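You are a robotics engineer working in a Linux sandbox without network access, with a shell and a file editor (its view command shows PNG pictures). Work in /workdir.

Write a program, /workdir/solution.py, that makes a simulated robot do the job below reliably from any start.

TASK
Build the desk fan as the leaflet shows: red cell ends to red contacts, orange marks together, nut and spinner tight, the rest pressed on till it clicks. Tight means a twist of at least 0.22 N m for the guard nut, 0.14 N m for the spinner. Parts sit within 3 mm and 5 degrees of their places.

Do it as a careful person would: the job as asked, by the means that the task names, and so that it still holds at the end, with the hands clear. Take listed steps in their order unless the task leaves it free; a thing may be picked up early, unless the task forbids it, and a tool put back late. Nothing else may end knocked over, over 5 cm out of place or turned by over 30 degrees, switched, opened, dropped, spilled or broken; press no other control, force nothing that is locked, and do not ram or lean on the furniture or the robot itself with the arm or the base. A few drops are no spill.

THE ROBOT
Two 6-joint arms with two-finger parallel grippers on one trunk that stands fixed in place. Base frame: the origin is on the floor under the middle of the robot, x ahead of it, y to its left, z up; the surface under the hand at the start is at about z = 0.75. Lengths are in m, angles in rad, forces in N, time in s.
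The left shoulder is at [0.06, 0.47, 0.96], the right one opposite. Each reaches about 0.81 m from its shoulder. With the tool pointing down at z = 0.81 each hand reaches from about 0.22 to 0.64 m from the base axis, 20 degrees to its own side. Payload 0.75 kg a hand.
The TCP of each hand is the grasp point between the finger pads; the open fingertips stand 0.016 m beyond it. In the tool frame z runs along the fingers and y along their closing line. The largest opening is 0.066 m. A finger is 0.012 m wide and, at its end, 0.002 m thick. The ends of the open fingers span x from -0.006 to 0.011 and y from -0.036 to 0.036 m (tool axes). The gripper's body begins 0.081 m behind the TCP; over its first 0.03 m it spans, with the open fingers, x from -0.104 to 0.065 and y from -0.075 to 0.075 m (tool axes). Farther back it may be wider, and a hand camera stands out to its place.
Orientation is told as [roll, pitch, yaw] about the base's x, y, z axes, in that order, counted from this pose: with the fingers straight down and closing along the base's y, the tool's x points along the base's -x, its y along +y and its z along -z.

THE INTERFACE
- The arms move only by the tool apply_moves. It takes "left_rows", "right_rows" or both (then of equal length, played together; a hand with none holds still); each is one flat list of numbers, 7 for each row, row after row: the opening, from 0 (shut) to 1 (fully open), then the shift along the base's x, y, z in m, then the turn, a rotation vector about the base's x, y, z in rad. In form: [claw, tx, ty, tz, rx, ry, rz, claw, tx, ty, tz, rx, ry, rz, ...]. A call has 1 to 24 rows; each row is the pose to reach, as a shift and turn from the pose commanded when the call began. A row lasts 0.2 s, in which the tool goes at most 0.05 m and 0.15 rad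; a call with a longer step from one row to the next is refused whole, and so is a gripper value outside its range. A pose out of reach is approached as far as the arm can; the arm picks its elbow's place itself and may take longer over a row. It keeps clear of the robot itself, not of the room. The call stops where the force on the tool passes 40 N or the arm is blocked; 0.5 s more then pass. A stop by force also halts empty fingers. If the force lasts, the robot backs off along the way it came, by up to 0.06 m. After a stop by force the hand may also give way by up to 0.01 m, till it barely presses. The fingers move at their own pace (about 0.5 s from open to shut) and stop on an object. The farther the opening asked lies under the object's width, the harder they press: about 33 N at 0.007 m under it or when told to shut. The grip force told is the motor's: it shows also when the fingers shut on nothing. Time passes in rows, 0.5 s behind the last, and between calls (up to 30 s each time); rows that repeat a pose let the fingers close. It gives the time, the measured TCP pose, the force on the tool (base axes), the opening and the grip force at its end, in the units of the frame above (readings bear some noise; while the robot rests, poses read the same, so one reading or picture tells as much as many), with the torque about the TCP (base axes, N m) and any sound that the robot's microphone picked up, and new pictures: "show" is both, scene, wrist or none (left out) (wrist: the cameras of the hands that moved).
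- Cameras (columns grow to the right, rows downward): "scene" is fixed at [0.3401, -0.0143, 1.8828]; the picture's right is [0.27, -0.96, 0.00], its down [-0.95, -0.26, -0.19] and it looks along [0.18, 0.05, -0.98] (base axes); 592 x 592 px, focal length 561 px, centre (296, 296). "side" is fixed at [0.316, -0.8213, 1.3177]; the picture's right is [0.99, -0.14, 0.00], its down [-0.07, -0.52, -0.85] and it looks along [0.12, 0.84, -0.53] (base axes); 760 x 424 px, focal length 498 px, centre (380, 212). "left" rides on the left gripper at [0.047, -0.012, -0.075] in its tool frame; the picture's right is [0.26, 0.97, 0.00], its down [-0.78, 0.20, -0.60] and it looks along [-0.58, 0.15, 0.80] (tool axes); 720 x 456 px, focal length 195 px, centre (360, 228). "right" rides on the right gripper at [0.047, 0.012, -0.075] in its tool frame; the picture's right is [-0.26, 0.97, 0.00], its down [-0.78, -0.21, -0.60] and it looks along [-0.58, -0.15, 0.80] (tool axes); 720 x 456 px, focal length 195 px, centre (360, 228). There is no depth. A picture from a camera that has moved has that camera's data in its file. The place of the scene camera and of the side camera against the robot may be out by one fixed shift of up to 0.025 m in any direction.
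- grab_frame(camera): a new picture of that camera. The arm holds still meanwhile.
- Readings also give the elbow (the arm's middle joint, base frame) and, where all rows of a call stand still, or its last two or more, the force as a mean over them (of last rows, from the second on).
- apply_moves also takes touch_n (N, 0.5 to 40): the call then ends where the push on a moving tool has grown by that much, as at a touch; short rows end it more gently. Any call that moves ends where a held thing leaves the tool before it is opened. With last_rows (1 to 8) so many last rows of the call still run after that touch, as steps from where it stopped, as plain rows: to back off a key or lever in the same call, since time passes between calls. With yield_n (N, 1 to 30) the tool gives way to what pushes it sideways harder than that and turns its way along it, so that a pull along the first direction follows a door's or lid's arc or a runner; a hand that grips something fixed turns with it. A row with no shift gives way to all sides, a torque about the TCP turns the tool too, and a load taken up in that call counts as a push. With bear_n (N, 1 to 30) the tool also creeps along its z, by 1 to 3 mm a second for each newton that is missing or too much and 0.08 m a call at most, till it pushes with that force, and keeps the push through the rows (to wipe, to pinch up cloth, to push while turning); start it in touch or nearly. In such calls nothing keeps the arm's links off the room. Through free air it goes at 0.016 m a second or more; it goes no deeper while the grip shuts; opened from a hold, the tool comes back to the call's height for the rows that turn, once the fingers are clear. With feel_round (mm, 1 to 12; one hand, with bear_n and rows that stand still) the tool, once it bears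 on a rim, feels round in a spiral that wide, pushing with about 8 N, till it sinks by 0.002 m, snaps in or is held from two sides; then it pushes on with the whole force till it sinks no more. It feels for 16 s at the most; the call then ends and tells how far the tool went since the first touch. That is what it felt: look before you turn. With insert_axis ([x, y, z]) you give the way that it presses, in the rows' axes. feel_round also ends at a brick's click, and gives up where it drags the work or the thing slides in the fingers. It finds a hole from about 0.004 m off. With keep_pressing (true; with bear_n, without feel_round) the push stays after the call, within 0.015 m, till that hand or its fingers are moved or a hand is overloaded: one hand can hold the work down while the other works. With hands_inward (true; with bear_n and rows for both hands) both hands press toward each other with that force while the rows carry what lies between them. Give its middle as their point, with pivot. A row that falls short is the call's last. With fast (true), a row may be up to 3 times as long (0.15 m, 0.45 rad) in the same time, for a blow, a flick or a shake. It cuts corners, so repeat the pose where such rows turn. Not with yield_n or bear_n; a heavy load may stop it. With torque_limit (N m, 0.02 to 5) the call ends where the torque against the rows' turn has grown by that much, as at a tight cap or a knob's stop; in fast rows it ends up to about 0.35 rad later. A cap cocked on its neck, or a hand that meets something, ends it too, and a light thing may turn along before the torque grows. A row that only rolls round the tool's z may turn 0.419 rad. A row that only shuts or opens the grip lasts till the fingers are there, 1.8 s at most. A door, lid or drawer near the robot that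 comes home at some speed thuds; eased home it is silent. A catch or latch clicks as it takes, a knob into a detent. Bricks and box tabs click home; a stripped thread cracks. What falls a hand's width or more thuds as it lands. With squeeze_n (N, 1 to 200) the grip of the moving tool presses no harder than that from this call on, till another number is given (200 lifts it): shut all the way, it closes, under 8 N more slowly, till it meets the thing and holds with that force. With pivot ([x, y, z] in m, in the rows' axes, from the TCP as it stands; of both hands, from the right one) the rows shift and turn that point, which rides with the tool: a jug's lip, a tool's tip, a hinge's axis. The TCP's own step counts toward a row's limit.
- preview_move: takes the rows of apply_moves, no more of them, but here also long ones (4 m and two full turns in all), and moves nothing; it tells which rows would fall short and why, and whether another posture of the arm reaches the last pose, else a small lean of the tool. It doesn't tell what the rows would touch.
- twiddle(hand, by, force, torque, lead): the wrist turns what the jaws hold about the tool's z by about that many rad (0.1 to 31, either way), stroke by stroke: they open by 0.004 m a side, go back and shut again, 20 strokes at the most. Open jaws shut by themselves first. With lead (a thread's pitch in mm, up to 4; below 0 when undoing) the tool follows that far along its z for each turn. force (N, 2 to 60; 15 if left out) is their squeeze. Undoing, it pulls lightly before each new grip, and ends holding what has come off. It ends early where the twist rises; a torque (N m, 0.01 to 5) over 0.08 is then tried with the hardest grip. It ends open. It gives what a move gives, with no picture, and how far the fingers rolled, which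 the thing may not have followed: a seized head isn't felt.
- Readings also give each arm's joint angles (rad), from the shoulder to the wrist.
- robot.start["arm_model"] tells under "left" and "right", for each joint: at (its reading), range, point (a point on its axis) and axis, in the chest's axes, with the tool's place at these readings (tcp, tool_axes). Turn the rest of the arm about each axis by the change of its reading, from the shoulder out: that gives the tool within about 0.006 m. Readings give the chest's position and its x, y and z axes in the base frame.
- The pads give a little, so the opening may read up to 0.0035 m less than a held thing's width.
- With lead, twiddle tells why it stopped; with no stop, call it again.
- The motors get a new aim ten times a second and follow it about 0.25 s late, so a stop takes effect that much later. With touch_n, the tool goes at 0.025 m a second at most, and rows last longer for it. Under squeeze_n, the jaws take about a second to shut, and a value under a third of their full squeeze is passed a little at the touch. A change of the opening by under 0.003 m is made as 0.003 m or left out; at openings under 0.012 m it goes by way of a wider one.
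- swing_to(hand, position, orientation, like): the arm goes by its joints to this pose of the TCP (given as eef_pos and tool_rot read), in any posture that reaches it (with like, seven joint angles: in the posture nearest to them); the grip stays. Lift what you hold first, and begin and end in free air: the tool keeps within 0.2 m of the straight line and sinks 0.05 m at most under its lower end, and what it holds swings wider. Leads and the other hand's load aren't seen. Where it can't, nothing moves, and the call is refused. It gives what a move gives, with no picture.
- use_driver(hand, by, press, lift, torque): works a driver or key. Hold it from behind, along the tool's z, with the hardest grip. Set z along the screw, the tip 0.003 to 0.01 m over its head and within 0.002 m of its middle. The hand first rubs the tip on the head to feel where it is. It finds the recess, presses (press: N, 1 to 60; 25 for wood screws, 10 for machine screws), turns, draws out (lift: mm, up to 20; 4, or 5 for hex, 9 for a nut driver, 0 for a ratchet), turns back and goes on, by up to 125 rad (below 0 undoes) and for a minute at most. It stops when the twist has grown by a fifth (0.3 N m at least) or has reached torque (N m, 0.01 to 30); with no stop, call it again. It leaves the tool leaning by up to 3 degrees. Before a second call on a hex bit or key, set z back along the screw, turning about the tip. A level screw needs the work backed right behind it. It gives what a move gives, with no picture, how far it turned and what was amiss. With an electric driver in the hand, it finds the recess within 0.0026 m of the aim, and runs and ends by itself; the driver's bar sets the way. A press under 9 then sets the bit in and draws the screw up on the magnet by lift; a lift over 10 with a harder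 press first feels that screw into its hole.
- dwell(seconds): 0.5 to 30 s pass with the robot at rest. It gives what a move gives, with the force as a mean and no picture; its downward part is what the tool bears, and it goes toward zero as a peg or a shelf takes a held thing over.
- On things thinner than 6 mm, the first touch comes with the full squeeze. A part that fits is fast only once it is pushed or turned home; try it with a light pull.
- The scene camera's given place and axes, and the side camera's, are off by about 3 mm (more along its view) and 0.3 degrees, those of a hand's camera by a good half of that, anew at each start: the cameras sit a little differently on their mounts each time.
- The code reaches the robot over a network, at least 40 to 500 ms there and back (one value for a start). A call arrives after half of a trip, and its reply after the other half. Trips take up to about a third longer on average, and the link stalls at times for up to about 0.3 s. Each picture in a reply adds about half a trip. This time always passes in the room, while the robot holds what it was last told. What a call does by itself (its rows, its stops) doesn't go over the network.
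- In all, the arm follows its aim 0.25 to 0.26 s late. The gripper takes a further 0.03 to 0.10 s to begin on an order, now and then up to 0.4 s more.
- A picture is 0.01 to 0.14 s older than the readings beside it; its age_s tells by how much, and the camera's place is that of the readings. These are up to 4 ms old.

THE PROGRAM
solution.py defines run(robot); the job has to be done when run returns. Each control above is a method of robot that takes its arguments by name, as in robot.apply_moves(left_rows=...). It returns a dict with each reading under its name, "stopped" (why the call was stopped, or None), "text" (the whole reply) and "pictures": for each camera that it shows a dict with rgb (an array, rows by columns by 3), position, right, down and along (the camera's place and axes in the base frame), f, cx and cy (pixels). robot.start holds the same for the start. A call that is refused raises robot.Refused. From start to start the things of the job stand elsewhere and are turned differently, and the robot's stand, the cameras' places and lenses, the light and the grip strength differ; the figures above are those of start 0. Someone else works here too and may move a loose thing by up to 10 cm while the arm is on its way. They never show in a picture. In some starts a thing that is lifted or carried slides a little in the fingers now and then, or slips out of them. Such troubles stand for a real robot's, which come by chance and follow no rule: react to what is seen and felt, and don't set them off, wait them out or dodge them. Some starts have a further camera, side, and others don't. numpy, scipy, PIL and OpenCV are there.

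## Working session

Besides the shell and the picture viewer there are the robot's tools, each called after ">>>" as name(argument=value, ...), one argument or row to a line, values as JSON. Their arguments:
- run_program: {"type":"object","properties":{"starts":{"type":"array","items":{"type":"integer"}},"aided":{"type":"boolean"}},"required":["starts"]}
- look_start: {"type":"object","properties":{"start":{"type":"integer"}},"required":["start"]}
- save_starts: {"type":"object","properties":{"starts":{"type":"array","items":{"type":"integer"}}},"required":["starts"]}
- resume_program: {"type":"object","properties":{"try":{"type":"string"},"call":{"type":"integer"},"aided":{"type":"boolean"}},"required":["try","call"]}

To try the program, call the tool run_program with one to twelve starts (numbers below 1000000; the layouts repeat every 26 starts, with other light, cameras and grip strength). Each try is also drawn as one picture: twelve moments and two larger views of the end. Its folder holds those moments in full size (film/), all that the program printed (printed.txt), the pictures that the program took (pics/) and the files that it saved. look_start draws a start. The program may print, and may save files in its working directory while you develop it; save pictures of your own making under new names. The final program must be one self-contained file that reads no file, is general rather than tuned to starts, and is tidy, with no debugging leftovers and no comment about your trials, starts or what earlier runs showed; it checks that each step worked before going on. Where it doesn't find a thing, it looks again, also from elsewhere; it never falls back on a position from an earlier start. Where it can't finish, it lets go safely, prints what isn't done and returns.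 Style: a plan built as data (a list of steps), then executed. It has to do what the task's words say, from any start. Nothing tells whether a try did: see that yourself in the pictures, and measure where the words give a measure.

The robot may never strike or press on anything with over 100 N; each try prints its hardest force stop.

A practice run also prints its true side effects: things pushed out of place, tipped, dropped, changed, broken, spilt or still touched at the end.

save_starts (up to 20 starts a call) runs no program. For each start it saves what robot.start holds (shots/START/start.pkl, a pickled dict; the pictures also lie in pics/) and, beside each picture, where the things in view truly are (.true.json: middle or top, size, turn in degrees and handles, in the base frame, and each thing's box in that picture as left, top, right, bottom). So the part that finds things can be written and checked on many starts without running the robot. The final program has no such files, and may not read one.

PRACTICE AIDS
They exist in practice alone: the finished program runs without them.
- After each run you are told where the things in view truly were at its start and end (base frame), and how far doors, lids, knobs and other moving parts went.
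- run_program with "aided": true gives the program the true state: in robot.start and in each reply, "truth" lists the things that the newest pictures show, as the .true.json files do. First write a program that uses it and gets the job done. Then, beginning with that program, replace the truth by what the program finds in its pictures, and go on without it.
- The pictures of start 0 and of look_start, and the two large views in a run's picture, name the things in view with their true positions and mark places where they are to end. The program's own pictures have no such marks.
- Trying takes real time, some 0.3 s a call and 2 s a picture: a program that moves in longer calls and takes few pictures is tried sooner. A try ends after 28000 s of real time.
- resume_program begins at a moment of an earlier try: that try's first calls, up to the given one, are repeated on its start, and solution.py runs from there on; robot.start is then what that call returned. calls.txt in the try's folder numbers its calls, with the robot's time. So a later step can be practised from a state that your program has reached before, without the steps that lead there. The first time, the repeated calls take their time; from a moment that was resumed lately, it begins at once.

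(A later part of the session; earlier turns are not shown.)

```bash
cd /workdir && cat dev/z0.py; cat src/g_bench.py
```

```text
# ======== dev harness
import pickle, time, os, glob, json, sys, traceback
np.set_printoptions(precision=1, suppress=True, linewidth=200)
TRUE_NAMES={'desk fan base':'base','base lid':'lid','speed wheel':'wheel','column':'column','motor pod':'pod','deep guard':'deep','guard nut':'nut','propeller':'propeller','spinner':'spinner','domed guard':'dome','hub cap':'cap','battery cell':'cell'}
class Spy:
    def __init__(s, robot): s.robot=robot; s.start=robot.start; s.truth=robot.start.get('truth'); s.n=0; s.f=open('log.txt','w'); s.time=robot.start.get('time_s'); s.last=robot.start; s.np=0
    def __getattr__(s, name):
        if name.startswith('__'): raise AttributeError(name)
        f=getattr(s.robot,name)
        if name=='Refused': return f
        def g(**k):
            flush(); t=time.time()
            try: r=f(**k)
            except s.robot.Refused as e: tell('REFUSED',name,e); raise
            s.n+=1
            if r.get('truth'): s.truth=r['truth']
            if 'time_s' in r: s.time=r['time_s']
            hs=[h for h in('left','right') if h+'_rows' in k or k.get('hand')==h]
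            a={x:(v if 'rows' not in x or x=='last_rows' else (len(v)//7,(np.array(v[-7:])*[66,1e3,1e3,1e3,57.3,57.3,57.3]).round(1).tolist())) for x,v in k.items() if x not in('like','orientation','position','hand')}
            std=('pictures','truth','text','time_s','chest','eef_pos','tool_rot','_force','torque','gripper_width','joint angles','elbow','joints allow','taken','mean force')
            line=f"{s.n} t={s.time} {name.replace('apply_moves','')} "+' '.join(f'{x[:1] if x.endswith("t_rows") else x}={v}' for x,v in a.items()).replace(', ',',')+' ->' 
            if name!='preview_move':
                for h in hs: line+=f" p={(np.array(r[h+'_eef_pos'])*1e3).round(1).tolist()} F={r[h+'_force']} Mz={r[h+'_ft_torque'][2]} w={r[h+'_gripper_width']*1e3:.1f} g={r[h+'_finger_force']}"
            else: line+=r['text']
            line+=' '+str({x:(v.replace('the force on the tool changed by as much as was asked','TOUCH').replace('(the readings are from after the stop); the commanded pose is now the measured one','c=m') if isinstance(v,str) else v) for x,v in r.items() if v is not None and not any(q in x for q in std+('stopped in','stops so far'))} or '')+f" [{time.time()-t:.1f}s]"
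            s.say(line); s.last=r
            if 'left the tool' in (r.get('stopped') or '') and STRICT: raise Trouble('slip')
            return r
        return g
    def say(s,*a): print(*a,file=s.f,flush=True)
SPY=None; STRICT=False
def say(*a): SPY.say('  #',*a)
def tell(*a): SPY.say('  @',SPY.n,*a)
def mmdeg(d): return np.asarray(d)*np.r_[[1e3]*3,[57.3]*3]
def overlay(bench,view,s=2):
    im=cv2.resize(np.clip(view.image,0,255).astype(np.uint8),None,fx=s,fy=s,interpolation=cv2.INTER_CUBIC); txt=[]
    for o in bench.outlines(view,bench.known()):
        if len(o.points)<3: continue
        u=o.project()[0]; u=u[view.shows(u)]; ag,n=agreement([o])
        if n>=12: txt.append(f'{short(o.part.name)}:{ag*100:.0f}')
        for q in (u+.5)*s-.5: cv2.circle(im,tuple(np.round(q*8).astype(int)),5,(255,0,255),-1,cv2.LINE_AA,3)
    return (im[::-1,::-1] if view.camera.parent else im),txt
def short(n): return {'first cell':'cell1','second cell':'cell2','deep guard':'deep','domed guard':'dome','propeller':'prop'}.get(n,n.split()[-1])
class Pk(pickle.Pickler):
    def persistent_id(s,o):
        if isinstance(o,Spy): return 'robot'
        if o is PLAN: return 'PLAN'
        if o is getattr(SPY,'Refused',Pk): return 'Refused'
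        if isinstance(o,Step): return [p.name for p in PLAN].index(o.name)
        if isinstance(o,(type,Shape)):
            for k,v in globals().items():
                if v is o and (isinstance(o,Shape) or o.__module__==Spy.__module__): return k
class Un(pickle.Unpickler):
    def persistent_load(s,k): return SPY if k=='robot' else getattr(SPY,'Refused',KeyError) if k=='Refused' else PLAN[k] if isinstance(k,int) else globals()[k]
View.__getstate__=lambda s:{**{k:v for k,v in vars(s).items() if k in('camera','focal','centre')},'shape':s.open.shape}
def _vs(s,d): vars(s).update(d); s.open=np.zeros(d['shape'],np.float32); s.open[4:-4,4:-4]=1
View.__setstate__=_vs
PENDING=[]
def flush():
    while PENDING:
        bench,view,n=PENDING.pop(); im,txt=overlay(bench,view); cv2.imwrite(f'v{n:04d}.jpg',im[...,::-1],[1,85]); say('look',n,' '.join(txt))
def wrap(cls,name,after=None,before=None):
    f=getattr(cls,name)
    def g(*a,**k):
        c=before(*a,**k) if before else None
        r=f(*a,**k)
        if after: after(r,c,*a,**k)
        return r
    setattr(cls,name,g)
def dump(bench):
    with open(f'b{SPY.n+1:04d}.pkl','wb') as f: Pk(f).dump(bench)
_vi=View.__init__
def vi(s,p,c):
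    _vi(s,p,c)
    if BUILDER: PENDING.append((BUILDER[0].bench,s,SPY.n))
View.__init__=vi; BUILDER=[]
wrap(Bench,'look',lambda r,c,s,arm,*u,**k: say('  tool moved',mmdeg(difference(c,arm.tool.pose()))),lambda s,arm,*u,**k:(dump(s),arm.tool.pose())[1])
wrap(Bench,'overview',lambda r,c,s,*a,**k: (c!=s.missing() or c) and tell('overview missing',[short(p.name) for p in c][:4],'->',[short(p.name) for p in s.missing()]),lambda s,*a,**k:(dump(s),s.missing())[1])
def vs(p):
    t=true_pose(p) if SPY.truth else None
    return '' if t is None else (p.place()-t[:3,3])*1e3
def rel(p,q):
    a,b=vs(p),vs(q)
    return '' if isinstance(a,str) or isinstance(b,str) else a-b
def ttilt(p): return [(a.get('tilt',0),a['yaw']) for a in SPY.truth or [] if TRUE_NAMES.get(a['name'],'?') in p.name and length(p.middle()-a['centre'])<.03]
def after_refit(r,c,s,view,part,*a,**k):
    d=mmdeg(difference(c,part.pose())); (tell if (r or 0)<.3 or abs(d).max()>4 else say)('refit',short(part.name),r and round(float(r),2),agreement(s.outlines(view,s.group(part)))[1],d,'vs truth',vs(part))
wrap(Bench,'refit',after_refit,lambda s,view,part,*a,**k:part.pose())
wrap(Bench,'follow_mark',lambda r,c,s,v,p:abs(mmdeg(difference(c,p.pose()))[5])>.5 and tell('mark',short(p.name),mmdeg(difference(c,p.pose()))[5].round(1)),lambda s,v,p:p.pose())
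wrap(Bench,'adopt',lambda r,c,s,view,part,guess:(tell if part.strayed or view.camera.parent else say)('adopt',short(part.name),round(guess.score,2),part.place()*1e3,'tilt %.0f'%(part.tilt()/DEG),vs(part),ttilt(part)))
def pol(arm,T): v=polar(arm,T); return f"{v[1]*100:.0f}/{v[3]/DEG:.0f}/{v[4]/DEG:.0f}/{v[5]/DEG:.0f}".replace('-0','0')
wrap(Builder,'take',None,lambda s,p,c,*a,**k:tell('take',short(p.name),c.arm.hand[0],'' if c.last else 'RELAY','%.1f'%c.cost,pol(c.arm,p.pose()@c.hold),'>',pol(c.arm,c.goal@c.hold)))
def after_inspect(r,c,s,arm,step,*a):
    p=s.parts[step.name]; tell('inspect',short(p.name),np.array(s.misfit(step)),'err',rel(p,s.parts[step.onto]),arm.sounds)
wrap(Builder,'inspect',after_inspect)
wrap(Builder,'tamp',None,lambda s,step:tell('tamp'))
wrap(Builder,'tighten',lambda r,c,s,arm,*a:tell('tighten',r,arm.reply[arm.hand+'_ft_torque'][2]))
wrap(Builder,'lay_on',lambda r,c,s,step:tell('laid',np.array(s.misfit(step))))
wrap(Builder,'look_at_fan',lambda r,c,s,arm:arm.load and SPY.truth and tell('hover err',rel(arm.load,s.base),ttilt(arm.load)))
wrap(Arm,'settle',lambda r,c,s,goal,**k:say('settled',mmdeg(difference(goal,s.tool.pose()))))
REC=[]
wrap(Arm,'moved_by',lambda r,c,s,reply,command:REC.append((SPY.n,s.hand,c,command.copy(),s.joints.angles.copy(),s.trim.copy(),s.load and s.load.name,reply[s.hand+'_force'])),lambda *a:[f.name for f in traceback.extract_stack() if f.name not in('g','<lambda>')][-4:])
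_st=Arm.settle
def st(s,goal,**k): REC.append((SPY.n,s.hand,'goal',s.angles_for(goal))); _st(s,goal,**k)
Arm.settle=st
wrap(Builder,'carry_out',None,lambda s,step:checkpoint(s,step.name))
_ti=Trouble.__init__
def ti(s,*a): _ti(s,*a); tell('TROUBLE',*a)
Trouble.__init__=ti
_bi=Builder.__init__
def bi(s,robot,plan):
    state,tag=restore()
    if state is None: _bi(s,robot,plan)
    else:
        vars(s).update(vars(state)); k=[p.name for p in PLAN].index(tag); co=Builder.carry_out; Bench.survey=lambda s:None; done=PLAN[:k]
        Builder.carry_out=lambda s,step: (done.remove(step) or True) if step in done else co(s,step)
    BUILDER.append(s)
Builder.__init__=bi
STOP_AT=None
def true_poses(tl):
    out=[]
    for a in tl:
        n=TRUE_NAMES.get(a['name'])
        if not n or 'centre' not in a: continue
        T=pose((*a['centre'][:2],a['foot_top_z'][0]),UP*a.get('yaw',0)*DEG)
        if n=='cell': T[2,3]=a['centre'][2]; T=T@about_y(np.pi/2)
        if n in('base','lid'): T=T@pose((0,1.5*MM,0))
        out.append((n,T))
    return out
def true_pose(p):
    c=[T for n,T in true_poses(SPY.truth) if n in p.name]
    return min(c,key=lambda T:length(T[:3,3]-p.place())) if c else None
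def checkpoint(state,tag):
    if 'time_s' not in SPY.last: SPY.dwell(seconds=0.5)
    key='%.2f_%s_%s'%(SPY.time,SPY.last['left_eef_pos'][0],SPY.last['right_eef_pos'][0])
    with open(f'ck_{key}.pkl','wb') as f: Pk(f).dump((state,tag,SPY.n))
    tell('==',tag,'t=%.0f'%SPY.time)
    if tag==STOP_AT: raise SystemError('stop')
def restore():
    r=SPY.start
    if not r.get('time_s'): return None,None
    c=[f for f in glob.glob('/workdir/runs/*/ck_*.pkl') if abs(float(f.split('ck_')[1].split('_')[0])-r['time_s'])<20]
    def d(f):
        t,a,b=map(float,f.split('ck_')[1][:-4].split('_')); return abs(t-r['time_s'])*1e-3+abs(a-r['left_eef_pos'][0])+abs(b-r['right_eef_pos'][0]),-os.path.getmtime(f)
    f=min(c,key=d); state,tag,SPY.n=Un(open(f,'rb')).load(); print('restored',f,tag,d(f)[0]); return state,tag
_run=run
def run(robot):
    global SPY
    SPY=Spy(robot); t=time.time(),time.process_time()
    try: _run(SPY)
    except Exception: SPY.say(traceback.format_exc()); print(traceback.format_exc()[-150:])
    pickle.dump(REC,open('rec.pkl','wb')); flush(); print('calls',SPY.n,'sim',SPY.time,'wall %.0f cpu %.0f'%(time.time()-t[0],time.process_time()-t[1]))
# ---------------------------------------------------------------- looking and moving about the bench

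def polar(arm, frame):
    """A pose of the tool as heading and distance from the shoulder, height, tilt outward, lean and roll."""
    away = frame[:2, 3] - arm.shoulder[:2]
    turn = about_y(np.pi) @ about_z(-heading(away)) @ frame
    pitch, lean, roll = Rotation.from_matrix(turn[:3, :3]).as_euler("YXZ")
    return np.array([heading(away), length(away), frame[2, 3], -pitch, lean, roll])


def from_polar(arm, direction, distance, z, tilt=0.0, lean=0.0, roll=0.0):
    return (pose((*arm.shoulder[:2], z), direction * UP) @ pose((distance, 0, 0), (0, np.pi - tilt, 0))
            @ about_x(lean) @ about_z(roll))


def straight(start, end, pitch):
    """Poses from behind `start` up to `end`."""
    step = difference(start, end)
    count = 1 + int(max(length(step[:3]) / pitch, length(step[3:]) / 0.12))
    return [pose(start[:3, 3] + share * step[:3], share * step[3:]) @ pose(turn=start[:3, :3])
            for share in np.arange(1, count + 1) / count]


# Poses, as in `polar` for the left arm, from which a hand looks the table over: degrees, m, m, degrees, degrees.
SURVEY = [(-40, 0.42, 1.0, 0, 0), (-45, 0.52, 0.9, 0, -80), (-25, 0.45, 0.9, -15, 0), (-15, 0.45, 0.9, 0, 80),
          (-15, 0.55, 0.9, 25, 0)]
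LOOKOUTS = [(-62, 0.45, 1.03, 0, 0), (-38, 0.55, 1.0, 20, 0), (-10, 0.55, 1.0, 20, 0), (-15, 0.3, 1.0, 0, 0)]

# By how much a part may have shifted since it was last seen: first as is usual, then after a mishap.
ON_TABLE = spread((1, 1, 0.2), (0, 0, 1.5)), spread((6, 6, 0.2), (0, 0, 8))
PROPPED = spread(1.5, 3), spread((6, 6, 4), 8)
IN_HAND = spread((0.6, 0.25, 0.6), (0.8, 1.5, 1)), spread((4, 0.6, 4), (3, 12, 6))
SEATED = spread((0.5, 0.5, 2), 1.2), spread(4, 7)
ON_THREAD = (spread((0.2, 0.2, 2), 0.3),)
CARRIED_OFF = ON_TABLE[0], spread((50, 50, 0), (0, 0, 5))

FIT_ENOUGH = 0.25


class Bench:
    """The arms, the parts and what is in the way.

    foreign: where MAP is covered by other things than table and parts;
    mishaps: poses that the present step has tried without getting done.
    """

    def __init__(self, robot, shapes):
        self.robot = robot
        self.belief = Belief()
        self.camera = Body(self.belief, None, View.told_pose(robot.start["pictures"]["scene"]), spread(12, 0.35))
        self.arms = [Arm(robot, self.belief, hand) for hand in ("left", "right")]
        self.parts = {name: Part(self.belief, name, shape) for name, shape in shapes.items()}
        self.foreign = np.zeros(MAP.shape[:2], np.uint8)
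        self.mishaps = []
        self.surveyed = False
        for arm in self.arms:
            self.belief.absorb([Outline(arm.first_view, Fingers(arm), [])])

    def known(self, but=()):
        return [part for part in self.parts.values() if part.known and part not in but]

    def missing(self):
        return [part for part in self.parts.values() if not part.known]

    def group(self, *parts):
        """These parts and all that sits on them."""
        return [other for other in self.known() if any(other.rides_on(part) for part in parts)]

    def cloud_of(self, part):
        return np.vstack([other.cloud() for other in self.group(part)])

    def mislay(self, part):
        """Gives up a part's place. The partly built fan is not searched for, but fitted anew from where it was."""
        if self.group(part) == [part]:
            part.lose()
        else:
            part.put(None, pose((*part.place()[:2], TABLE), heading(part.pose()[:3, 0]) * UP))
            part.loosen(part.pose(), ON_TABLE[1])

    def nearer_arm(self, place):
        return min(self.arms, key=lambda arm: length(place[:2] - arm.shoulder[:2]))

    # ------------------------------------------------------------ looking

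    def outlines(self, view, parts):
        return outlines_of(view, parts, self.known())

    def look(self, arm, *unsure):
        """Takes a picture with a hand's camera and corrects the arm by all parts in it but the unsure ones."""
        view = arm.view()
        unsure = self.group(*unsure, *(part for part in self.known() if part.strayed))
        self.belief.absorb(self.outlines(view, self.known(but=unsure)))
        return view

    def refit(self, view, part, doubts, frame=None, least=20, expected=None):
        """Fits a part, with all that sits on it, to the picture; a wider doubt has to earn its place.

        The first doubt is about the `expected` pose in the part's parent, if one is given.
        Tells how well they agree, or None if fewer than `least` edge points are in sight.
        """
        before, outcomes = self.belief.saved(), []
        if agreement(self.outlines(view, self.group(part)))[1] < least:
            return None
        for rank, doubt in enumerate(doubts):
            self.belief.restore(before)
            if rank == 0 and expected is not None:
                part.put(part.parent, expected)
            part.loosen(pose(part.middle()) if frame is None else frame, doubt)
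            self.belief.absorb(self.outlines(view, self.group(part)))
            fit, count = agreement(self.outlines(view, self.group(part)))
            if rank == 0 or fit > FIT_ENOUGH:
                outcomes.append((fit - rank * (0.06 + 1 / np.sqrt(count + 1)), fit, self.belief.saved()))
        _, fit, state = max(outcomes, key=lambda outcome: outcome[0])
        self.belief.restore(state)
        self.follow_mark(view, part)
        return fit

    def likeness(self, view, part, reach=0.0, steps=1):
        view.explain(self.known(but=[part]))
        return Guess(part.shape, part.pose()).improved(view, self.known(but=[part]), reach, steps).score

    def patch_missed(self, view, part, spin=0.0):
        """The share of the part's red or orange patch that is not where it is thought to be; NaN if out of sight."""
        points = moved(part.pose() @ about_z(spin), part.shape.sign)
        pixels = view.project(points[~hidden_by(self.known(), points, view.eye())])
        pixels = pixels[view.shows(pixels)] if len(pixels) else []
        return 1 - view.sample(view.paint(part.shape.marks[0][-1]), pixels).mean() if len(pixels) > 4 else np.nan

    def right_way_round(self, view, part):
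        return not self.patch_missed(view, part) > 0.75

    def follow_mark(self, view, part):
        """Turns the lid, or what it sits on, after the orange mark, if that has slipped from under its outline."""
        angles = np.arange(-15, 16) * DEG
        for lid in (other for other in self.group(part) if other.shape is LID):
            missed = np.nan_to_num([self.patch_missed(view, lid, angle) for angle in angles], nan=1)
            best = np.argmin(missed + 2 * abs(angles))
            if missed[best] < 0.2 and abs(angles[best]) > 1.5 * DEG:
                part.local = part.local @ about_z(angles[best])
                part.loosen(part.pose(), spread(0, (0, 0, 1.5)))
                self.belief.absorb(self.outlines(view, [lid]))

    def spin_round(self, view, part):
        """Finds anew how a standing part is turned about its axis, by the patches of those that sit on it."""
        telling = [other for other in self.group(part) if len(other.shape.sign)]
        frames, scores = part.pose() @ spins(4), []
        for frame in frames:
            part.put(None, frame)
            scores.append(sum(self.likeness(view, other) for other in telling) - 0.08 * bool(scores))
        part.put(None, frames[np.argmax(scores)])
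        self.refit(view, part, ON_TABLE)
        part.loosen(part.pose(), 2 * ON_TABLE[0])

    def sightings(self, view, part, fallen):
        """Guesses at where a missing part lies within the arms' reach, the best first."""
        return [guess for guess in sightings(view, part.shape, self.known(), fallen)
                if length((guess.middle() - self.nearer_arm(guess.middle()).shoulder)[:2]) < 0.82]

    def pick_out(self, view, parts, fallen):
        """Finds what the picture shows of these parts on the table, the large ones first."""
        for small in (False, True):
            view.explain(self.known())
            candidates = {part: self.sightings(view, part, fallen) for part in parts if part.shape.small == small}
            for part, guess in share_out(view, candidates):
                self.adopt(view, part, guess)

    def adopt(self, view, part, guess):
        part.put(None, guess.frame)
        part.known = True
        part.loosen(pose(part.middle()), spread((20, 20, 0), (0, 0, 5)))
        self.belief.absorb(self.outlines(view, [part]), search=False)
        part.loosen(pose(part.middle()), (ON_TABLE if part.stands() else PROPPED)[0])

    def overview(self, fallen=True):
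        """Checks by the scene camera that the loose parts are where they were, and looks for the missing ones."""
        view = View(self.robot.grab_frame(camera="scene")["pictures"]["scene"], self.camera)
        view.open *= view.outside(cloud for arm in self.arms for cloud in arm.clouds())
        for part in self.known():
            group = self.group(part)
            in_sight = view.shows(view.project(part.cloud())) & ~hidden_by(self.known(group), part.cloud(), view.eye())
            if part.parent or in_sight.mean() < 0.9:
                continue
            if group == [part] and self.likeness(view, part, 5 * MM, 11) < 0.5:
                part.lose()
            elif group != [part] and (agreement(self.outlines(view, group))[0] < 0.4
                                      or not all(self.right_way_round(view, other) for other in group)):
                self.refit(view, part, CARRIED_OFF)
                self.spin_round(view, part)
        self.pick_out(view, self.missing(), fallen)
        seen = from_above(view, view.outside(part.cloud() for part in self.known()), TABLE) > 0.9
        foreign = np.uint8(seen & (from_above(view, view.paint("green"), TABLE) < 0.5))
        self.foreign[seen] = cv2.morphologyEx(foreign, cv2.MORPH_OPEN, np.ones((4, 4)))[seen]

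    def tour(self, arm, stops):
        """Takes a hand's camera round these poses, yielding its pictures."""
        arm.opening = FULL_OPENING
        for direction, distance, z, tilt, roll in stops:
            goal = from_polar(arm, arm.side * direction * DEG, distance, z, tilt * DEG, 0, arm.side * roll * DEG)
            self.travel(arm, goal, above=True)
            yield self.look(arm)

    def survey(self):
        """Finds the parts and learns the errors of both arms from them."""
        for arm in sorted(self.arms, key=lambda arm: arm.tool.place()[0]):
            self.park(arm)
        self.overview(fallen=False)
        for arm in self.arms:
            for view in self.tour(arm, SURVEY):
                self.pick_out(view, self.missing(), fallen=False)
        self.surveyed = True

    def examine(self, part):
        """Sees from close by how a part lies. A large one may lean on something."""
        arm = self.nearer_arm(part.middle())
        direction, distance, z = polar(arm, pose(part.middle()))[:3]
        arm.opening = FULL_OPENING
        aim = from_polar(arm, direction, min(distance, 0.7), z, 45 * DEG * ramp(distance, 0.5, 0.75))
        self.travel(arm, aim @ along_z(-0.08), above=True)
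        view = self.look(arm)
        if not part.shape.small:
            fit = self.refit(view, part, (ON_TABLE[1], PROPPED[1]))
            if (fit or 0) > 0.55 and self.right_way_round(view, part):
                return
        part.lose()
        view.explain(self.known())
        guesses = self.sightings(view, part, fallen=True)
        guesses.append(Guess(part.shape, part.pose()).improved(view, self.known(), 5 * MM, 21))
        for guess in guesses:
            guess.score += 0.1 * (length(guess.middle() - part.middle()) < 15 * MM)
        for _, guess in share_out(view, {part: best_of(guesses)}):
            self.adopt(view, part, guess)

    def search(self, part):
        """Looks for a missing part from ever more places, yielding after each."""
        for arm in self.arms:
            self.park(arm)
        yield self.overview()
        for arm in sorted(self.arms, key=lambda arm: arm is not self.nearer_arm(part.place())):
            for view in self.tour(arm, LOOKOUTS):
                yield self.pick_out(view, [part], fallen=True)

    def confirm(self, part):
        if part.known and part.strayed:
            self.examine(part)
            part.strayed = not part.known
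        return part.known

    def find(self, part):
        """Tells whether the part's place is known, after a search if need be."""
        return self.confirm(part) or any(self.confirm(part) for _ in self.search(part))

    def need(self, part):
        self.overview()
        if not self.find(part):
            raise Trouble(f"the {part.name} is not to be seen")

    # ------------------------------------------------------------ moving

    def room(self, cloud, frames, but=()):
        """For each pose, how far the cloud keeps from all parts except those in `but`."""
        points = placed(np.asarray(frames), cloud)
        gaps = np.full(len(points), Shape.MARGIN * MM)
        low, high = points.min(1), points.max(1)
        for part in self.known(but):
            frame = part.pose()
            near = length(np.clip(frame[:3, 3], low, high) - frame[:3, 3]) < part.shape.extent + 0.03
            if near.any():
                gaps[near] = np.minimum(gaps[near], part.shape.gap(moved(inverse(frame), points[near])).min(1))
        return gaps

    def route(self, arm, goal, above):
        """Poses that lead up and across, no higher than needed, and down to the goal unless `above` will do."""
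        start, end = polar(arm, arm.tool.pose()), polar(arm, goal)
        cloud = gripper_cloud(max(arm.width, arm.opening))
        if arm.load:
            cloud = np.vstack([cloud, moved(arm.load.local, arm.load.shape.cloud)])

        def within_reach(direction, distance, z, tilt, lean, roll):
            wrist_height = min(z + LINKS[5] * np.cos(tilt) * np.cos(lean) - arm.shoulder[2], 0.55)
            distance = min(distance, np.sqrt(0.597 ** 2 - wrist_height ** 2) + LINKS[5] * np.sin(tilt))
            frame = from_polar(arm, direction, distance, z, tilt, lean, roll)
            twist, bend = arm.angles_for(frame)[3:5]
            if tilt > 0 and bend * np.cos(twist) < 0.15:
                return within_reach(direction, distance, z, tilt - 2 * DEG, lean, roll)
            return frame

        def leg(first, last):
            change = (last - first) / [0.06, 0.035, 0.03, 0.1, 0.1, 0.11]
            return [within_reach(*values) for values in np.linspace(first, last, 2 + int(length(change)))]

        for height in max(start[2], end[2]) + np.arange(0, 0.32, 0.02):
            first, last = (np.r_[values[:2], height, values[3:]] for values in (start, end))
            across = leg(first, last)
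            lowest = placed(np.array(across), cloud)[..., 2].min()
            if min(self.room(cloud, across, self.group(arm.load)).min(), lowest - TABLE) > 18 * MM:
                down = leg(last, end)[1:-1] + [goal]
                if above:
                    down = down[:np.cumprod(self.room(cloud, down, self.group(arm.load)) > 18 * MM).sum()]
                return leg(start, first)[1:-1] + across + down
        raise Trouble(f"the {arm.hand} arm finds no free way")

    def drive(self, arm, goal, above=False):
        """Goes to the goal by a free way. One stop is put down to the friction of a stretched arm."""
        for _ in range(2):
            step = difference(arm.tool.pose(), goal)
            near = length(step[:2]) < 8 * MM and length(step[3:]) < 0.15
            *way, end = [arm.tool.pose(), goal] if near else self.route(arm, goal, above)
            arm.trim = np.zeros(6)
            if arm.follow(way + straight(way[-1], end, 12 * MM) + [end, end]):
                return
        raise Trouble(f"the {arm.hand} arm was stopped on its way")

    def park(self, arm):
        goal = from_polar(arm, -arm.side * 88 * DEG, 0.24, 1.02)
        if length(goal[:3, 3] - arm.tool.place()) > 0.05:
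            self.drive(arm, goal)

    def travel(self, arm, goal, above=False):
        """Goes to the goal, once the other arm is out of the way."""
        self.park(self.arms[arm is self.arms[0]])
        self.drive(arm, goal, above)

    def lift(self, arm, height):
        arm.follow(straight(arm.tool.pose(), raised(arm.tool.pose(), height), 12 * MM))
```

```bash
cd /workdir && tail -45 runs/055_start205/log.txt | cut -c1-220; cat src/i_skills.py
```

```text
202 t=368.1  l=(1,[66.0,0.0,0.0,0.0,0.0,0.0,0.0]) -> p=[68.1, 238.7, 1021.5] F=[1.3, -6.9, 0.2] Mz=-0.02 w=65.9 g=0.1  [1.2s]
203 t=368.1 grab_frame camera=scene ->  [1.4s]
Traceback (most recent call last):
  File "solution.py", line 2332, in run
    try: _run(SPY)
         ~~~~^^^^^
  File "solution.py", line 2176, in run
    while steps and builder.carry_out(steps[0]):
                    ~~~~~~~~~~~~~~~~~^^^^^^^^^^
  File "solution.py", line 2248, in g
    r=f(*a,**k)
  File "solution.py", line 2128, in carry_out
    self.locate(step)
    ~~~~~~~~~~~^^^^^^
  File "solution.py", line 2109, in locate
    self.bench.need(self.base)
    ~~~~~~~~~~~~~~~^^^^^^^^^^^
  File "solution.py", line 1388, in need
    self.overview()
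    ~~~~~~~~~~~~~^^
  File "solution.py", line 2248, in g
    r=f(*a,**k)
  File "solution.py", line 1324, in overview
    self.pick_out(view, self.missing(), fallen)
    ~~~~~~~~~~~~~^^^^^^^^^^^^^^^^^^^^^^^^^^^^^^
  File "solution.py", line 1298, in pick_out
    candidates = {part: self.sightings(view, part, fallen) for part in parts if part.shape.small == small}
                        ~~~~~~~~~~~~~~^^^^^^^^^^^^^^^^^^^^
  File "solution.py", line 1291, in sightings
    return [guess for guess in sightings(view, part.shape, self.known(), fallen)
                               ~~~~~~~~~^^^^^^^^^^^^^^^^^^^^^^^^^^^^^^^^^^^^^^^^
  File "solution.py", line 1116, in sightings
    found += sightings(view.without(others), shape, others, fallen, perched=True)
             ~~~~~~~~~^^^^^^^^^^^^^^^^^^^^^^^^^^^^^^^^^^^^^^^^^^^^^^^^^^^^^^^^^^^
  File "solution.py", line 1107, in sightings
    for pixel in blobs(view, shape, perched):
                 ~~~~~^^^^^^^^^^^^^^^^^^^^^^
  File "solution.py", line 999, in blobs
    paint = view.paint("any" if shape is BASE else shape.paint)
  File "solution.py", line 416, in paint
    if not self.paints:
           ^^^^^^^^^^^
AttributeError: 'View' object has no attribute 'paints'. Did you mean: 'paint'?

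  # look 203 base:86 lid:89 column:82 pod:70 deep:85 nut:88 prop:91 spinner:91 dome:88 cap:89
# ---------------------------------------------------------------- the work

@dataclass(frozen=True)
class Step:
    """One step of the leaflet. Lengths are in mm.

    onto, seat: the part that takes it, and its place on that part; entry: how far
    over that place it meets the other part; push: where fingertips can press on it;
    thread: the length and pitch of its thread; twist: the torque (N m) that makes it tight;
    handle: where the fan can be carried by it; snug: whether its place has to be felt for.
    """
    name: str
    shape: Shape
    action: Callable
    onto: str = None
    seat: tuple = (0, 0, 0)
    entry: float = 0.0
    push: Grip = None
    thread: tuple = (0, 0)
    twist: float = 0.0
    handle: Grip = None
    snug: bool = False


class Builder:
    """Carries out the steps."""

    FORCES = (12, 18, 23)
    STROKE = 2.65

    def __init__(self, robot, plan):
        self.plan = plan
        self.troubles = Trouble, robot.Refused, ValueError
        self.bench = Bench(robot, {step.name: step.shape for step in plan})
        self.parts = self.bench.parts
        self.steps = {self.parts[step.name]: step for step in plan}
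        self.base = self.parts[plan[0].name]
        self.site = self.choose_site()

    # ------------------------------------------------------------ taking and putting

    def opening_at(self, part, tool):
        """The widest opening round the part that leaves the fingers room at this pose."""
        for margin in (14, 11, 8, 6):
            opening = min((part.grip.width + margin) * MM, FULL_OPENING)
            if self.bench.room(gripper_cloud(opening), [tool], self.bench.group(part))[0] > 2.5 * MM:
                break
        return opening

    def check_lying(self, arm, part):
        """Looks whether a loose part is where it should be."""
        view = self.bench.look(arm, part)
        fit = self.bench.refit(view, part, ON_TABLE if part.stands() else PROPPED)
        unlike = self.bench.group(part) == [part] and self.bench.likeness(view, part) < 0.45
        if (fit or 0) < FIT_ENOUGH or unlike or not self.bench.right_way_round(view, part):
            self.bench.mislay(part)
            raise Trouble(f"the {part.name} is not where it was")

    def check_load(self, arm, view):
        """Sees how the load sits in the fingers."""
        fit = self.bench.refit(view, arm.load, IN_HAND, arm.tool.pose() @ FINGERTIPS)
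        if (fit or 0) < 0.2 or not self.bench.right_way_round(view, arm.load):
            raise Trouble(f"the {arm.load.name} sits badly in the fingers")

    def take(self, part, carry):
        if np.isinf(carry.cost):
            self.bench.mislay(part)
            raise Trouble(f"there is no way to get hold of the {part.name}")
        arm, grip = carry.arm, part.grip
        cloud = moved(inverse(part.pose()), self.bench.cloud_of(part))
        wide = cloud[length(cloud[:, :2]) > (grip.aside + grip.width / 2 - 6) * MM]
        tool = part.pose() @ carry.hold
        clear = moved(part.pose(), wide)[:, 2].max() - moved(tool, gripper_cloud(0))[:, 2].min()
        arm.opening = FULL_OPENING
        self.bench.travel(arm, raised(tool, clear + 30 * MM))
        self.check_lying(arm, part)
        tool = part.pose() @ carry.hold
        arm.set_opening(self.opening_at(part, tool))
        arm.settle(raised(tool, clear + 3 * MM))
        arm.sink_to(tool[2, 3])
        arm.set_opening(0, squeeze_n=200)
        if not grip.width - 5 < arm.width / MM < grip.width + 4:
            raise Trouble(f"the fingers missed the {part.name}")
        part.strayed = has_fallen(part)
        local = inverse(arm.tool.pose()) @ part.pose()
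        part.put(arm.tool, pose((0, -(local @ carry.hold @ FINGERTIPS)[1, 3], 0)) @ local)
        part.loosen(arm.tool.pose() @ FINGERTIPS, spread((0.8, 0.3, 0.8), 3 if grip.aside else 1))
        arm.load, arm.load_width = part, arm.width
        self.bench.lift(arm, 30 * MM)
        self.check_load(arm, self.bench.look(arm, part))

    def release(self, arm, onto=None):
        """Lets the load go where it is and rises clear of it."""
        part, arm.load = arm.load, None
        arm.relax()
        part.attach(onto)
        arm.set_opening(self.opening_at(part, arm.tool.pose()))
        self.withdraw(arm, part)

    def withdraw(self, arm, part):
        tips = (arm.tool.pose() @ FINGERTIPS)[2, 3]
        self.bench.lift(arm, np.clip(self.bench.cloud_of(part)[:, 2].max() - tips, 0, 40 * MM) + 25 * MM)
        arm.set_opening(FULL_OPENING)

    def put_down(self, arm, goal):
        part = arm.load
        self.bench.travel(arm, raised(goal @ inverse(part.local), 25 * MM))
        self.check_load(arm, self.bench.look(arm, part))
        tool = goal @ inverse(part.local)
        arm.settle(raised(tool, 6 * MM))
        arm.sink_to(tool[2, 3] - 1.5 * MM)
        landed = pose((*(part.middle() - moved(goal, part.shape.middle * UP))[:2], 0)) @ goal
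        self.release(arm)
        part.put(None, landed)
        part.loosen(pose(part.middle()), 1.5 * ON_TABLE[0])
        if part.strayed:
            self.bench.need(part)
        else:
            self.check_lying(arm, part)

    def shift(self, part, goals, costs):
        """Moves a part on the table to the best of these poses."""
        carry = Planner(self.bench, part).direct(goals, costs, last=False)
        self.take(part, carry)
        self.put_down(carry.arm, carry.goal)

    # ------------------------------------------------------------ the building site

    def height_of(self, step):
        return step.seat[2] * MM + (self.height_of(self.steps[self.parts[step.onto]]) if step.onto else 0)

    def keep_off(self, step):
        """How far from the fan's axis a part has to lie, to be out of the way and yet to be got at in its turn."""
        high = self.height_of(step) + step.shape.top > 60 * MM
        return (0.14 + step.shape.radius) if high else (0.1 + step.shape.extent)

    def stations(self, part):
        keep_off = 0 if part is self.base else self.keep_off(self.steps[part])
        return Planner(self.bench, part).stations(self.site, keep_off)

    def in_the_way(self, site):
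        return [step for step in self.plan[1:] for part in [self.parts[step.name]]
                if part.known and not part.parent and length(part.middle()[:2] - site) < self.keep_off(step)]

    def choose_site(self):
        """A place between the arms that both reach at the fan's full height, with little in the way."""
        middle = np.mean([arm.stand.place()[:2] for arm in self.bench.arms], axis=0)
        sites = middle + [(x, y) for x in (0.245, 0.26, 0.275) for y in (-0.045, -0.03, -0.015)]
        reach = np.max([length(sites - arm.stand.place()[:2]) for arm in self.bench.arms], axis=0)
        costs = (40 * reach + [len(self.in_the_way(site)) for site in sites]
                 + 10 * ramp(on_map(depth_in(1 - self.bench.foreign), sites), 0.085, 0.06))
        return sites[costs.argmin()]

    def clear_site(self, but=None):
        for step in self.in_the_way(self.site):
            if step is not but:
                part = self.parts[step.name]
                self.bench.need(part)
                self.shift(part, *self.stations(part))

    def keep_site(self, step, leeway):
        """Clears away what has come in the way of the work, and fetches the fan back if it has wandered."""
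        self.clear_site(but=step)
        if length(self.base.place()[:2] - self.site) > leeway and not self.in_the_way(self.site):
            self.shift(self.base, pose((*self.site, TABLE)) @ spins(10), 0.0)

    def make_room(self, part):
        """Moves away whatever lies nearest to the part."""
        nearest = min((other for other in self.bench.known(but=[part]) if not other.parent),
                      key=lambda other: length(other.middle()[:2] - part.middle()[:2]) - other.shape.radius)
        self.shift(nearest, *self.stations(nearest))

    def set_up(self, step):
        """Clears the site and sets the base there, turned to suit the parts that have to match its direction."""
        self.site = self.choose_site()
        for _ in range(2):
            if self.in_the_way(self.site):
                self.clear_site()
                self.bench.need(self.base)
        goals, costs = pose((*self.site, TABLE)) @ spins(10), 0.0
        for other in self.plan:
            if other.shape in (CELL, LID) and self.parts[other.name].known:
                planner = Planner(self.bench, self.parts[other.name])
                seat = pose(np.multiply(other.seat, MM)) @ unturned(planner.part)
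                tools = goals[:, None] @ seat @ planner.holds
                efforts = [planner.taking(arm) + arm.strain(tools) + arm.handicap for arm in self.bench.arms]
                costs += np.min(efforts, axis=(0, 2), initial=12)
        self.shift(self.parts[step.name], goals, costs)

    # ------------------------------------------------------------ fitting a part

    def seats(self, step):
        """The poses in which the step's part is in its place."""
        seat = self.parts[step.onto].pose() @ pose(np.multiply(step.seat, MM))
        if step.shape is CELL:
            seat = seat @ about_y(np.pi / 2)
        return seat @ spins(360 if step.shape is LID else 10)

    def misfit(self, step):
        """How far the part is from its place: sideways and upward (mm), and turned (degrees)."""
        frame = self.parts[step.name].pose()
        error = inverse(self.seats(step)[0]) @ frame
        shift = frame[:3, 3] - self.seats(step)[0, :3, 3]
        turn = length(difference(pose(), error)[3:]) if step.shape is LID else angle_between(error[:3, 2], UP)
        return length(shift[:2]) / MM, shift[2] / MM, turn / DEG

    def seated(self, step, height=0.0):
        """The part's pose in its support, this high (mm) over its place and turned about its axis as it is now."""
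        seat = self.seats(step)[0]
        spin = about_z(heading((inverse(seat) @ self.parts[step.name].pose())[:3, 0]))
        return inverse(self.parts[step.onto].pose()) @ raised(seat, height * MM) @ spin

    def look_at_fan(self, arm):
        view = self.bench.look(arm, self.base, arm.load)
        if arm.load:
            self.check_load(arm, view)
        fit = self.bench.refit(view, self.base, ON_TABLE, least=70)
        if fit is not None and fit < FIT_ENOUGH:
            raise Trouble("the fan is not where it was")
        return view

    def inspect(self, arm, step):
        """Looks whether the part lies on its place, and tells how high over it. If not, it counts as loose."""
        part = self.parts[step.name]
        expected = self.seated(step, np.clip(self.misfit(step)[1], 0, step.thread[0] + 3))
        part.known = False
        try:
            view = self.bench.look(arm, self.base)
        finally:
            part.known = True
        self.base.loosen(self.base.pose(), ON_TABLE[0])
        part.loosen(pose(part.middle()), SEATED[0])
        self.bench.belief.absorb(self.bench.outlines(view, self.bench.group(self.base)))
        self.bench.follow_mark(view, self.base)
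        fit = self.bench.refit(view, part, SEATED, expected=expected)
        aside, height, turn = self.misfit(step)
        if (fit or 0) < (0.15 if step.twist else 0.38) or height < -3.5 or not self.bench.right_way_round(view, part):
            part.lose()
            raise Trouble(f"the {part.name} is not on its place")
        if aside > 3 or turn > (4 if step.shape is LID else 10) or height > step.thread[0] + 7:
            part.attach(None)
            raise Trouble(f"the {part.name} lies askew")
        return height

    def fetch(self, step):
        """Gets the part into a hand in a grip that suits its place."""
        part = self.parts[step.name]
        for attempt in range(5):
            carry = Planner(self.bench, part).toward(self.seats(step), self.base.place()[:2], self.keep_off(step))
            if np.isinf(carry.cost) and not attempt and part.cloud()[:, 2].min() < TABLE + 4 * MM:
                self.make_room(part)
                continue
            seat = inverse(self.parts[step.onto].pose()) @ carry.goal
            self.take(part, carry)
            if carry.last:
                return carry.arm, seat
            self.put_down(carry.arm, carry.goal)
            self.bench.mishaps.append(part.pose())
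        raise Trouble(f"no good grip on the {part.name} came about")

    def lay_on(self, step):
        """Brings the part onto its place, as far as it goes without force. The hand keeps hold of it."""
        part, support = self.parts[step.name], self.parts[step.onto]
        arm, seat = self.fetch(step)

        def tool(height):
            return raised(support.pose() @ seat @ inverse(part.local), height)

        top = self.bench.cloud_of(self.base)[:, 2].max()
        hover = top - moved(support.pose() @ seat, part.shape.cloud)[:, 2].min() + 22 * MM
        if part.shape.radius > 25 * MM:
            self.bench.travel(arm, pose(0.06 * (tool(0)[:3, 0] - tool(0)[:3, 2]) * [1, 1, 0]) @ tool(hover), above=True)
            self.look_at_fan(arm)
        for _ in range(3):
            self.bench.travel(arm, tool(hover))
            if not self.bench.right_way_round(self.look_at_fan(arm), support):
                raise Trouble("the fan has turned")
            held = part.local
            self.lower(arm, step, tool(0))
            if self.has_entered(arm, step):
                return arm
            if (abs(difference(held, part.local)) > spread(3, 5)).any():
                break
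        raise Trouble(f"the {part.name} does not go on")

    def lower(self, arm, step, tool):
        """Lowers the load toward its place, where the tool has this pose. A snug part is also tried round about."""
        arm.sounds.clear()
        for shift in [(0, 0, 0), *circle(1.5 * MM, 0, 5)]:
            arm.settle(pose(shift) @ raised(tool, (step.entry + 3) * MM), within=0.9 * MM)
            if not step.snug or arm.feel_down(tool[2, 3] + (step.entry - 5) * MM):
                arm.sink_to(tool[2, 3] + step.thread[0] * MM)
                break

    def has_entered(self, arm, step):
        """Looks whether the part in the hand has found its way onto its place. If not, it is drawn off again."""
        self.check_load(arm, self.bench.look(arm, self.base, arm.load))
        _, height, turn = self.misfit(step)
        entered = height < max(step.entry - 3, step.thread[0] + 2.5) and turn < (2.8 if step.shape is LID else 6)
        return arm.clicked() or entered or self.is_caught(arm, step)

    def is_caught(self, arm, step):
        """Lifts the load a little. If the fan comes up with it, sets both back and tells so."""
        start, seat, outcomes = arm.tool.pose(), self.seats(step)[0], [(0.4, False)]
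        self.bench.lift(arm, 20 * MM)
        view = self.bench.look(arm, self.base, arm.load)
        before = self.bench.belief.saved()
        for motion in (pose(), arm.tool.pose() @ inverse(start)):
            fit = self.bench.refit(view, self.base, PROPPED[:1], expected=motion @ self.base.pose())
            outcomes.append((fit or 0, self.seats(step)[0, 2, 3] > seat[2, 3] + 7 * MM))
            self.bench.belief.restore(before)
        _, caught = max(outcomes)
        if caught:
            arm.follow(straight(arm.tool.pose(), start, 6 * MM) + [start])
        return caught

    def press_home(self, arm):
        """Presses harder and harder till the part clicks, and then once more."""
        goal = raised(arm.tool.pose(), -2 * MM)
        for force in self.FORCES:
            arm.press(goal, force)
            goal[2, 3] = arm.tool.place()[2] - 2 * MM
            if arm.clicked():
                arm.press(goal, min(force + 3, 20))
            if arm.clicked() or arm.push() > 30:
                break

    def reach_for(self, part, grip, tilts, depth=0.0):
        """Brings the open hand that suits best over a part on the fan."""
        arm, hold = Planner(self.bench, part).reaching(grip.holds(tilts, depth), grip.width)
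        arm.opening = FULL_OPENING
        self.bench.travel(arm, raised(part.pose() @ hold, 25 * MM))
        return arm, hold

    def tamp(self, step):
        """Presses the part home with the fingertips."""
        part = self.parts[step.name]
        tilts, depth = (range(66, 115, 8), -8.5) if step.shape is CELL else (TILTS[:4], 0)
        arm, hold = self.reach_for(part, step.push, tilts, depth)
        self.inspect(arm, step)
        tool = part.pose() @ hold
        arm.set_opening(step.push.width * MM)
        arm.settle(raised(tool, 4 * MM))
        arm.sounds.clear()
        arm.sink_to(tool[2, 3])
        self.press_home(arm)
        arm.relax()
        self.withdraw(arm, part)
        return arm

    def make_fast(self, step):
        """From now on the part counts as sitting exactly in its place."""
        part = self.parts[step.name]
        part.put(self.parts[step.onto], self.seated(step))
        part.loosen(part.pose(), spread(0.3, 0.4))
        if step.handle:
            self.base.grip = Grip(step.handle.width, step.handle.low + self.height_of(step) / MM)

    def click_on(self, step):
        part = self.parts[step.name]
        if not part.parent:
            arm = self.lay_on(step)
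            if arm.points_down():
                self.press_home(arm)
                if not arm.clicked() and not self.has_entered(arm, step):
                    raise Trouble(f"the {part.name} has turned in the fingers")
            self.release(arm, self.parts[step.onto])
            if self.inspect(arm, step) < 2.5 and arm.clicked():
                return self.make_fast(step)
        arm = self.tamp(step)
        if self.inspect(arm, step) > (2.5 if arm.clicked() else 1.2):
            raise Trouble(f"the {part.name} does not click home")
        return self.make_fast(step)

    def slip_on(self, step):
        """Puts on a part that a nut is going to hold."""
        part = self.parts[step.name]
        if part.parent:
            arm, _ = self.reach_for(part, part.grip, TILTS[:4])
        else:
            arm = self.lay_on(step)
            if step.push and arm.points_down():
                arm.press(raised(arm.tool.pose(), -2 * MM), self.FORCES[1])
            self.release(arm, self.parts[step.onto])
        if self.inspect(arm, step) > 2.5:
            part.attach(None)
            raise Trouble(f"the {part.name} sits too high")
        self.make_fast(step)

    # ------------------------------------------------------------ screwing

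    def grip_on_axis(self, arm, step, squeeze):
        """Takes hold of a nut with the wrist rolled back and its axis on the thread's."""
        part, grip = self.parts[step.name], step.shape.grip

        def tool():
            place = self.parts[step.onto].pose() @ along_z(part.local[2, 3] + 5 * MM + FINGERTIPS[2, 3])
            return from_polar(arm, *polar(arm, place)[:3], roll=-self.STROKE)

        arm.set_opening((grip.width + 14) * MM)
        arm.swing_joints(arm.angles_for(raised(tool(), 12 * MM)))
        part.loosen(part.pose(), spread((0, 0, 0.5), 0))
        self.look_at_fan(arm)
        arm.settle(tool())
        arm.set_opening(0, squeeze_n=squeeze)
        if abs(arm.width / MM - grip.width) > 5:
            part.lose()
            raise Trouble(f"the fingers missed the {part.name}")

    def tighten(self, arm, twist):
        """Turns on in small steps, pressing the fan onto the table, till the torque is well over `twist`."""
        arm.set_opening(0, squeeze_n=200)
        arm.bear(9)
        slack = 0
        while arm.command[5] < self.STROKE and slack < 6:
            arm.send([arm.command + 4 * ROLL] * 2)
            torque = arm.reply[arm.hand + "_ft_torque"][2]
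            if torque > 1.4 * twist + 0.17:
                return True
            slack = slack + 1 if torque < 0.13 else 0
        return False

    def screw_on(self, step):
        part, (thread, pitch) = self.parts[step.name], step.thread
        if not part.parent:
            arm = self.lay_on(step)
            arm.press(raised(arm.tool.pose(), -2 * MM), 2)
            self.release(arm, self.parts[step.onto])
            self.inspect(arm, step)
        arm, _ = self.reach_for(part, part.grip, [0])
        home = self.base.place()
        for _ in range(int(thread / pitch * np.pi / self.STROKE) + 5):
            self.grip_on_axis(arm, step, 15)
            arm.bear(2)
            homeward = np.clip(home - self.base.place(), -3 * MM, 3 * MM) * [1, 1, 0]
            end = np.r_[joint_angles(pose(homeward) @ chain(arm.command)[-1])[:5], self.STROKE]
            free = arm.send(np.linspace(arm.command, end, 15)[1:], torque_limit=0.12)
            turns = (arm.joints.angles[5] + self.STROKE) / (2 * np.pi)
            part.local = along_z(max(part.local[2, 3] - turns * pitch * MM, step.seat[2] * MM))
            if not free and self.tighten(arm, step.twist):
                break
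        else:
            raise Trouble(f"the {part.name} does not get tight")
        arm.bear(0)
        arm.set_opening(self.opening_at(part, arm.tool.pose()))
        self.withdraw(arm, part)
        self.bench.refit(self.look_at_fan(arm), part, ON_THREAD, expected=part.local)
        if self.misfit(step)[1] > 2.8:
            raise Trouble(f"the {part.name} is jammed")
        self.make_fast(step)

    # ------------------------------------------------------------ the whole job

    def set_aside(self, arm):
        """Sets the load down on a free spot, allowing for its hanging lower than is known."""
        part = arm.load
        stations, costs = self.stations(part)
        tools = stations @ inverse(part.local)
        tool = tools[np.argmin(arm.strain(tools) + costs)]
        held, slack = part.local, 0.7 * part.shape.extent
        self.bench.lift(arm, 40 * MM)
        part.local = inverse(arm.tool.pose()) @ raised(part.pose(), -slack)
        try:
            self.bench.travel(arm, raised(tool, slack + 20 * MM))
        finally:
            part.local = held
        self.bench.lift(arm, -12 * MM)
        if arm.follow(straight(arm.tool.pose(), raised(tool, 3 * MM), 5 * MM), touch_n=12):
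            arm.sink_to(tool[2, 3])
        self.release(arm)

    def let_go(self, arm):
        """Sets down whatever the hand holds, and draws it clear."""
        part = arm.load
        if part:
            arm.load = None
            arm.send([arm.command] * 3)
            arm.load, arm.load_width = part if arm.width > 0.5 * MM else None, arm.width
        step = self.steps.get(arm.load)
        if step and step.onto and np.less(self.misfit(step), (8, step.entry, 10)).all():
            return self.release(arm, self.parts[step.onto])
        if arm.load:
            self.set_aside(arm)
        if part:
            self.bench.mislay(part)
        elif arm.tool.place()[2] < 1.0:
            arm.relax()
            arm.set_opening(arm.width + 10 * MM)
            self.bench.lift(arm, 50 * MM)

    def locate(self, step):
        """Finds the step's part. One that is nowhere else may have dropped into its place, and is looked for there."""
        part = self.parts[step.name]
        strayed = part.strayed
        self.bench.need(self.base)
        found = self.bench.find(part)
        if strayed and step.onto and (not found or np.less(self.misfit(step), (4, step.entry, 10)).all()):
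            part.put(self.parts[step.onto], self.seated(step, step.thread[0]))
            part.known, part.strayed = True, False
        if not part.known:
            raise Trouble(f"the {part.name} is not to be seen")

    def carry_out(self, step):
        """Tries a step till it has worked, each time from what is seen then."""
        self.bench.mishaps.clear()
        for attempt in range(8):
            try:
                if attempt:
                    for arm in self.bench.arms:
                        self.let_go(arm)
                        self.bench.park(arm)
                if not self.bench.surveyed:
                    self.bench.survey()
                self.locate(step)
                if step.onto and not self.parts[step.name].parent and attempt < 5:
                    self.keep_site(step, (30 if attempt > 2 else 60) * MM)
                step.action(self, step)
                return True
            except self.troubles as trouble:
                print(f"{step.name}: {trouble}")
                self.bench.mishaps += [arm.tool.pose() for arm in self.bench.arms]
        return False

    def finish(self):
        for arm in self.bench.arms:
            for action in (self.let_go, self.bench.park):
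                try:
                    action(arm)
                except self.troubles as trouble:
                    print(f"{arm.hand} arm: {trouble}")


def unturned(part):
    """The part's attitude as it would be if it pointed along x."""
    frame = pose(turn=part.pose()[:3, :3])
    return about_z(-heading(frame[:3, 2 if part.shape is CELL else 0])) @ frame


PLAN = [
    Step("base", BASE, Builder.set_up),
    Step("first cell", CELL, Builder.click_on, "base", (0, -38, 14), entry=16, push=Grip(7, -3.5, 3.5)),
    Step("second cell", CELL, Builder.click_on, "base", (0, 38, 14), entry=16, push=Grip(7, -3.5, 3.5)),
    Step("lid", LID, Builder.click_on, "base", (0, 0, 20), entry=7, push=Grip(34, 26), handle=LID.grip),
    Step("speed wheel", WHEEL, Builder.click_on, "lid", (46, 0, 11), entry=11, push=Grip(0, 18), snug=True),
    Step("column", COLUMN, Builder.click_on, "lid", (0, 0, -15), entry=42, push=Grip(0, 86), handle=COLUMN.grip),
    Step("motor pod", POD, Builder.click_on, "column", (0, 0, 74), entry=13, push=Grip(38, 44), handle=Grip(8, 91)),
    Step("deep guard", GUARD, Builder.slip_on, "motor pod", (0, 0, 44), entry=21),
    Step("guard nut", NUT, Builder.screw_on, "motor pod", (0, 0, 47), entry=17, thread=(8, 1.25), twist=0.22),
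    Step("propeller", PROPELLER, Builder.slip_on, "motor pod", (0, 0, 66), entry=35, push=Grip(22, 23)),
    Step("spinner", SPINNER, Builder.screw_on, "motor pod", (0, 0, 91), entry=10, thread=(7, 1.1), twist=0.14,
         handle=SPINNER.grip),
    Step("domed guard", DOME, Builder.click_on, "deep guard", (0, 0, 38.5), entry=7, push=Grip(33, 42),
         handle=DOME.grip),
    Step("hub cap", CAP, Builder.click_on, "domed guard", (0, 0, 35), entry=8, push=Grip(0, 18)),
]


def run(robot):
    builder = Builder(robot, PLAN)
    steps = list(PLAN)
    try:
        while steps and builder.carry_out(steps[0]):
            steps.pop(0)
    finally:
        builder.finish()
        print("Not done: " + ", ".join(step.name for step in steps) if steps else "The fan is built.")
```

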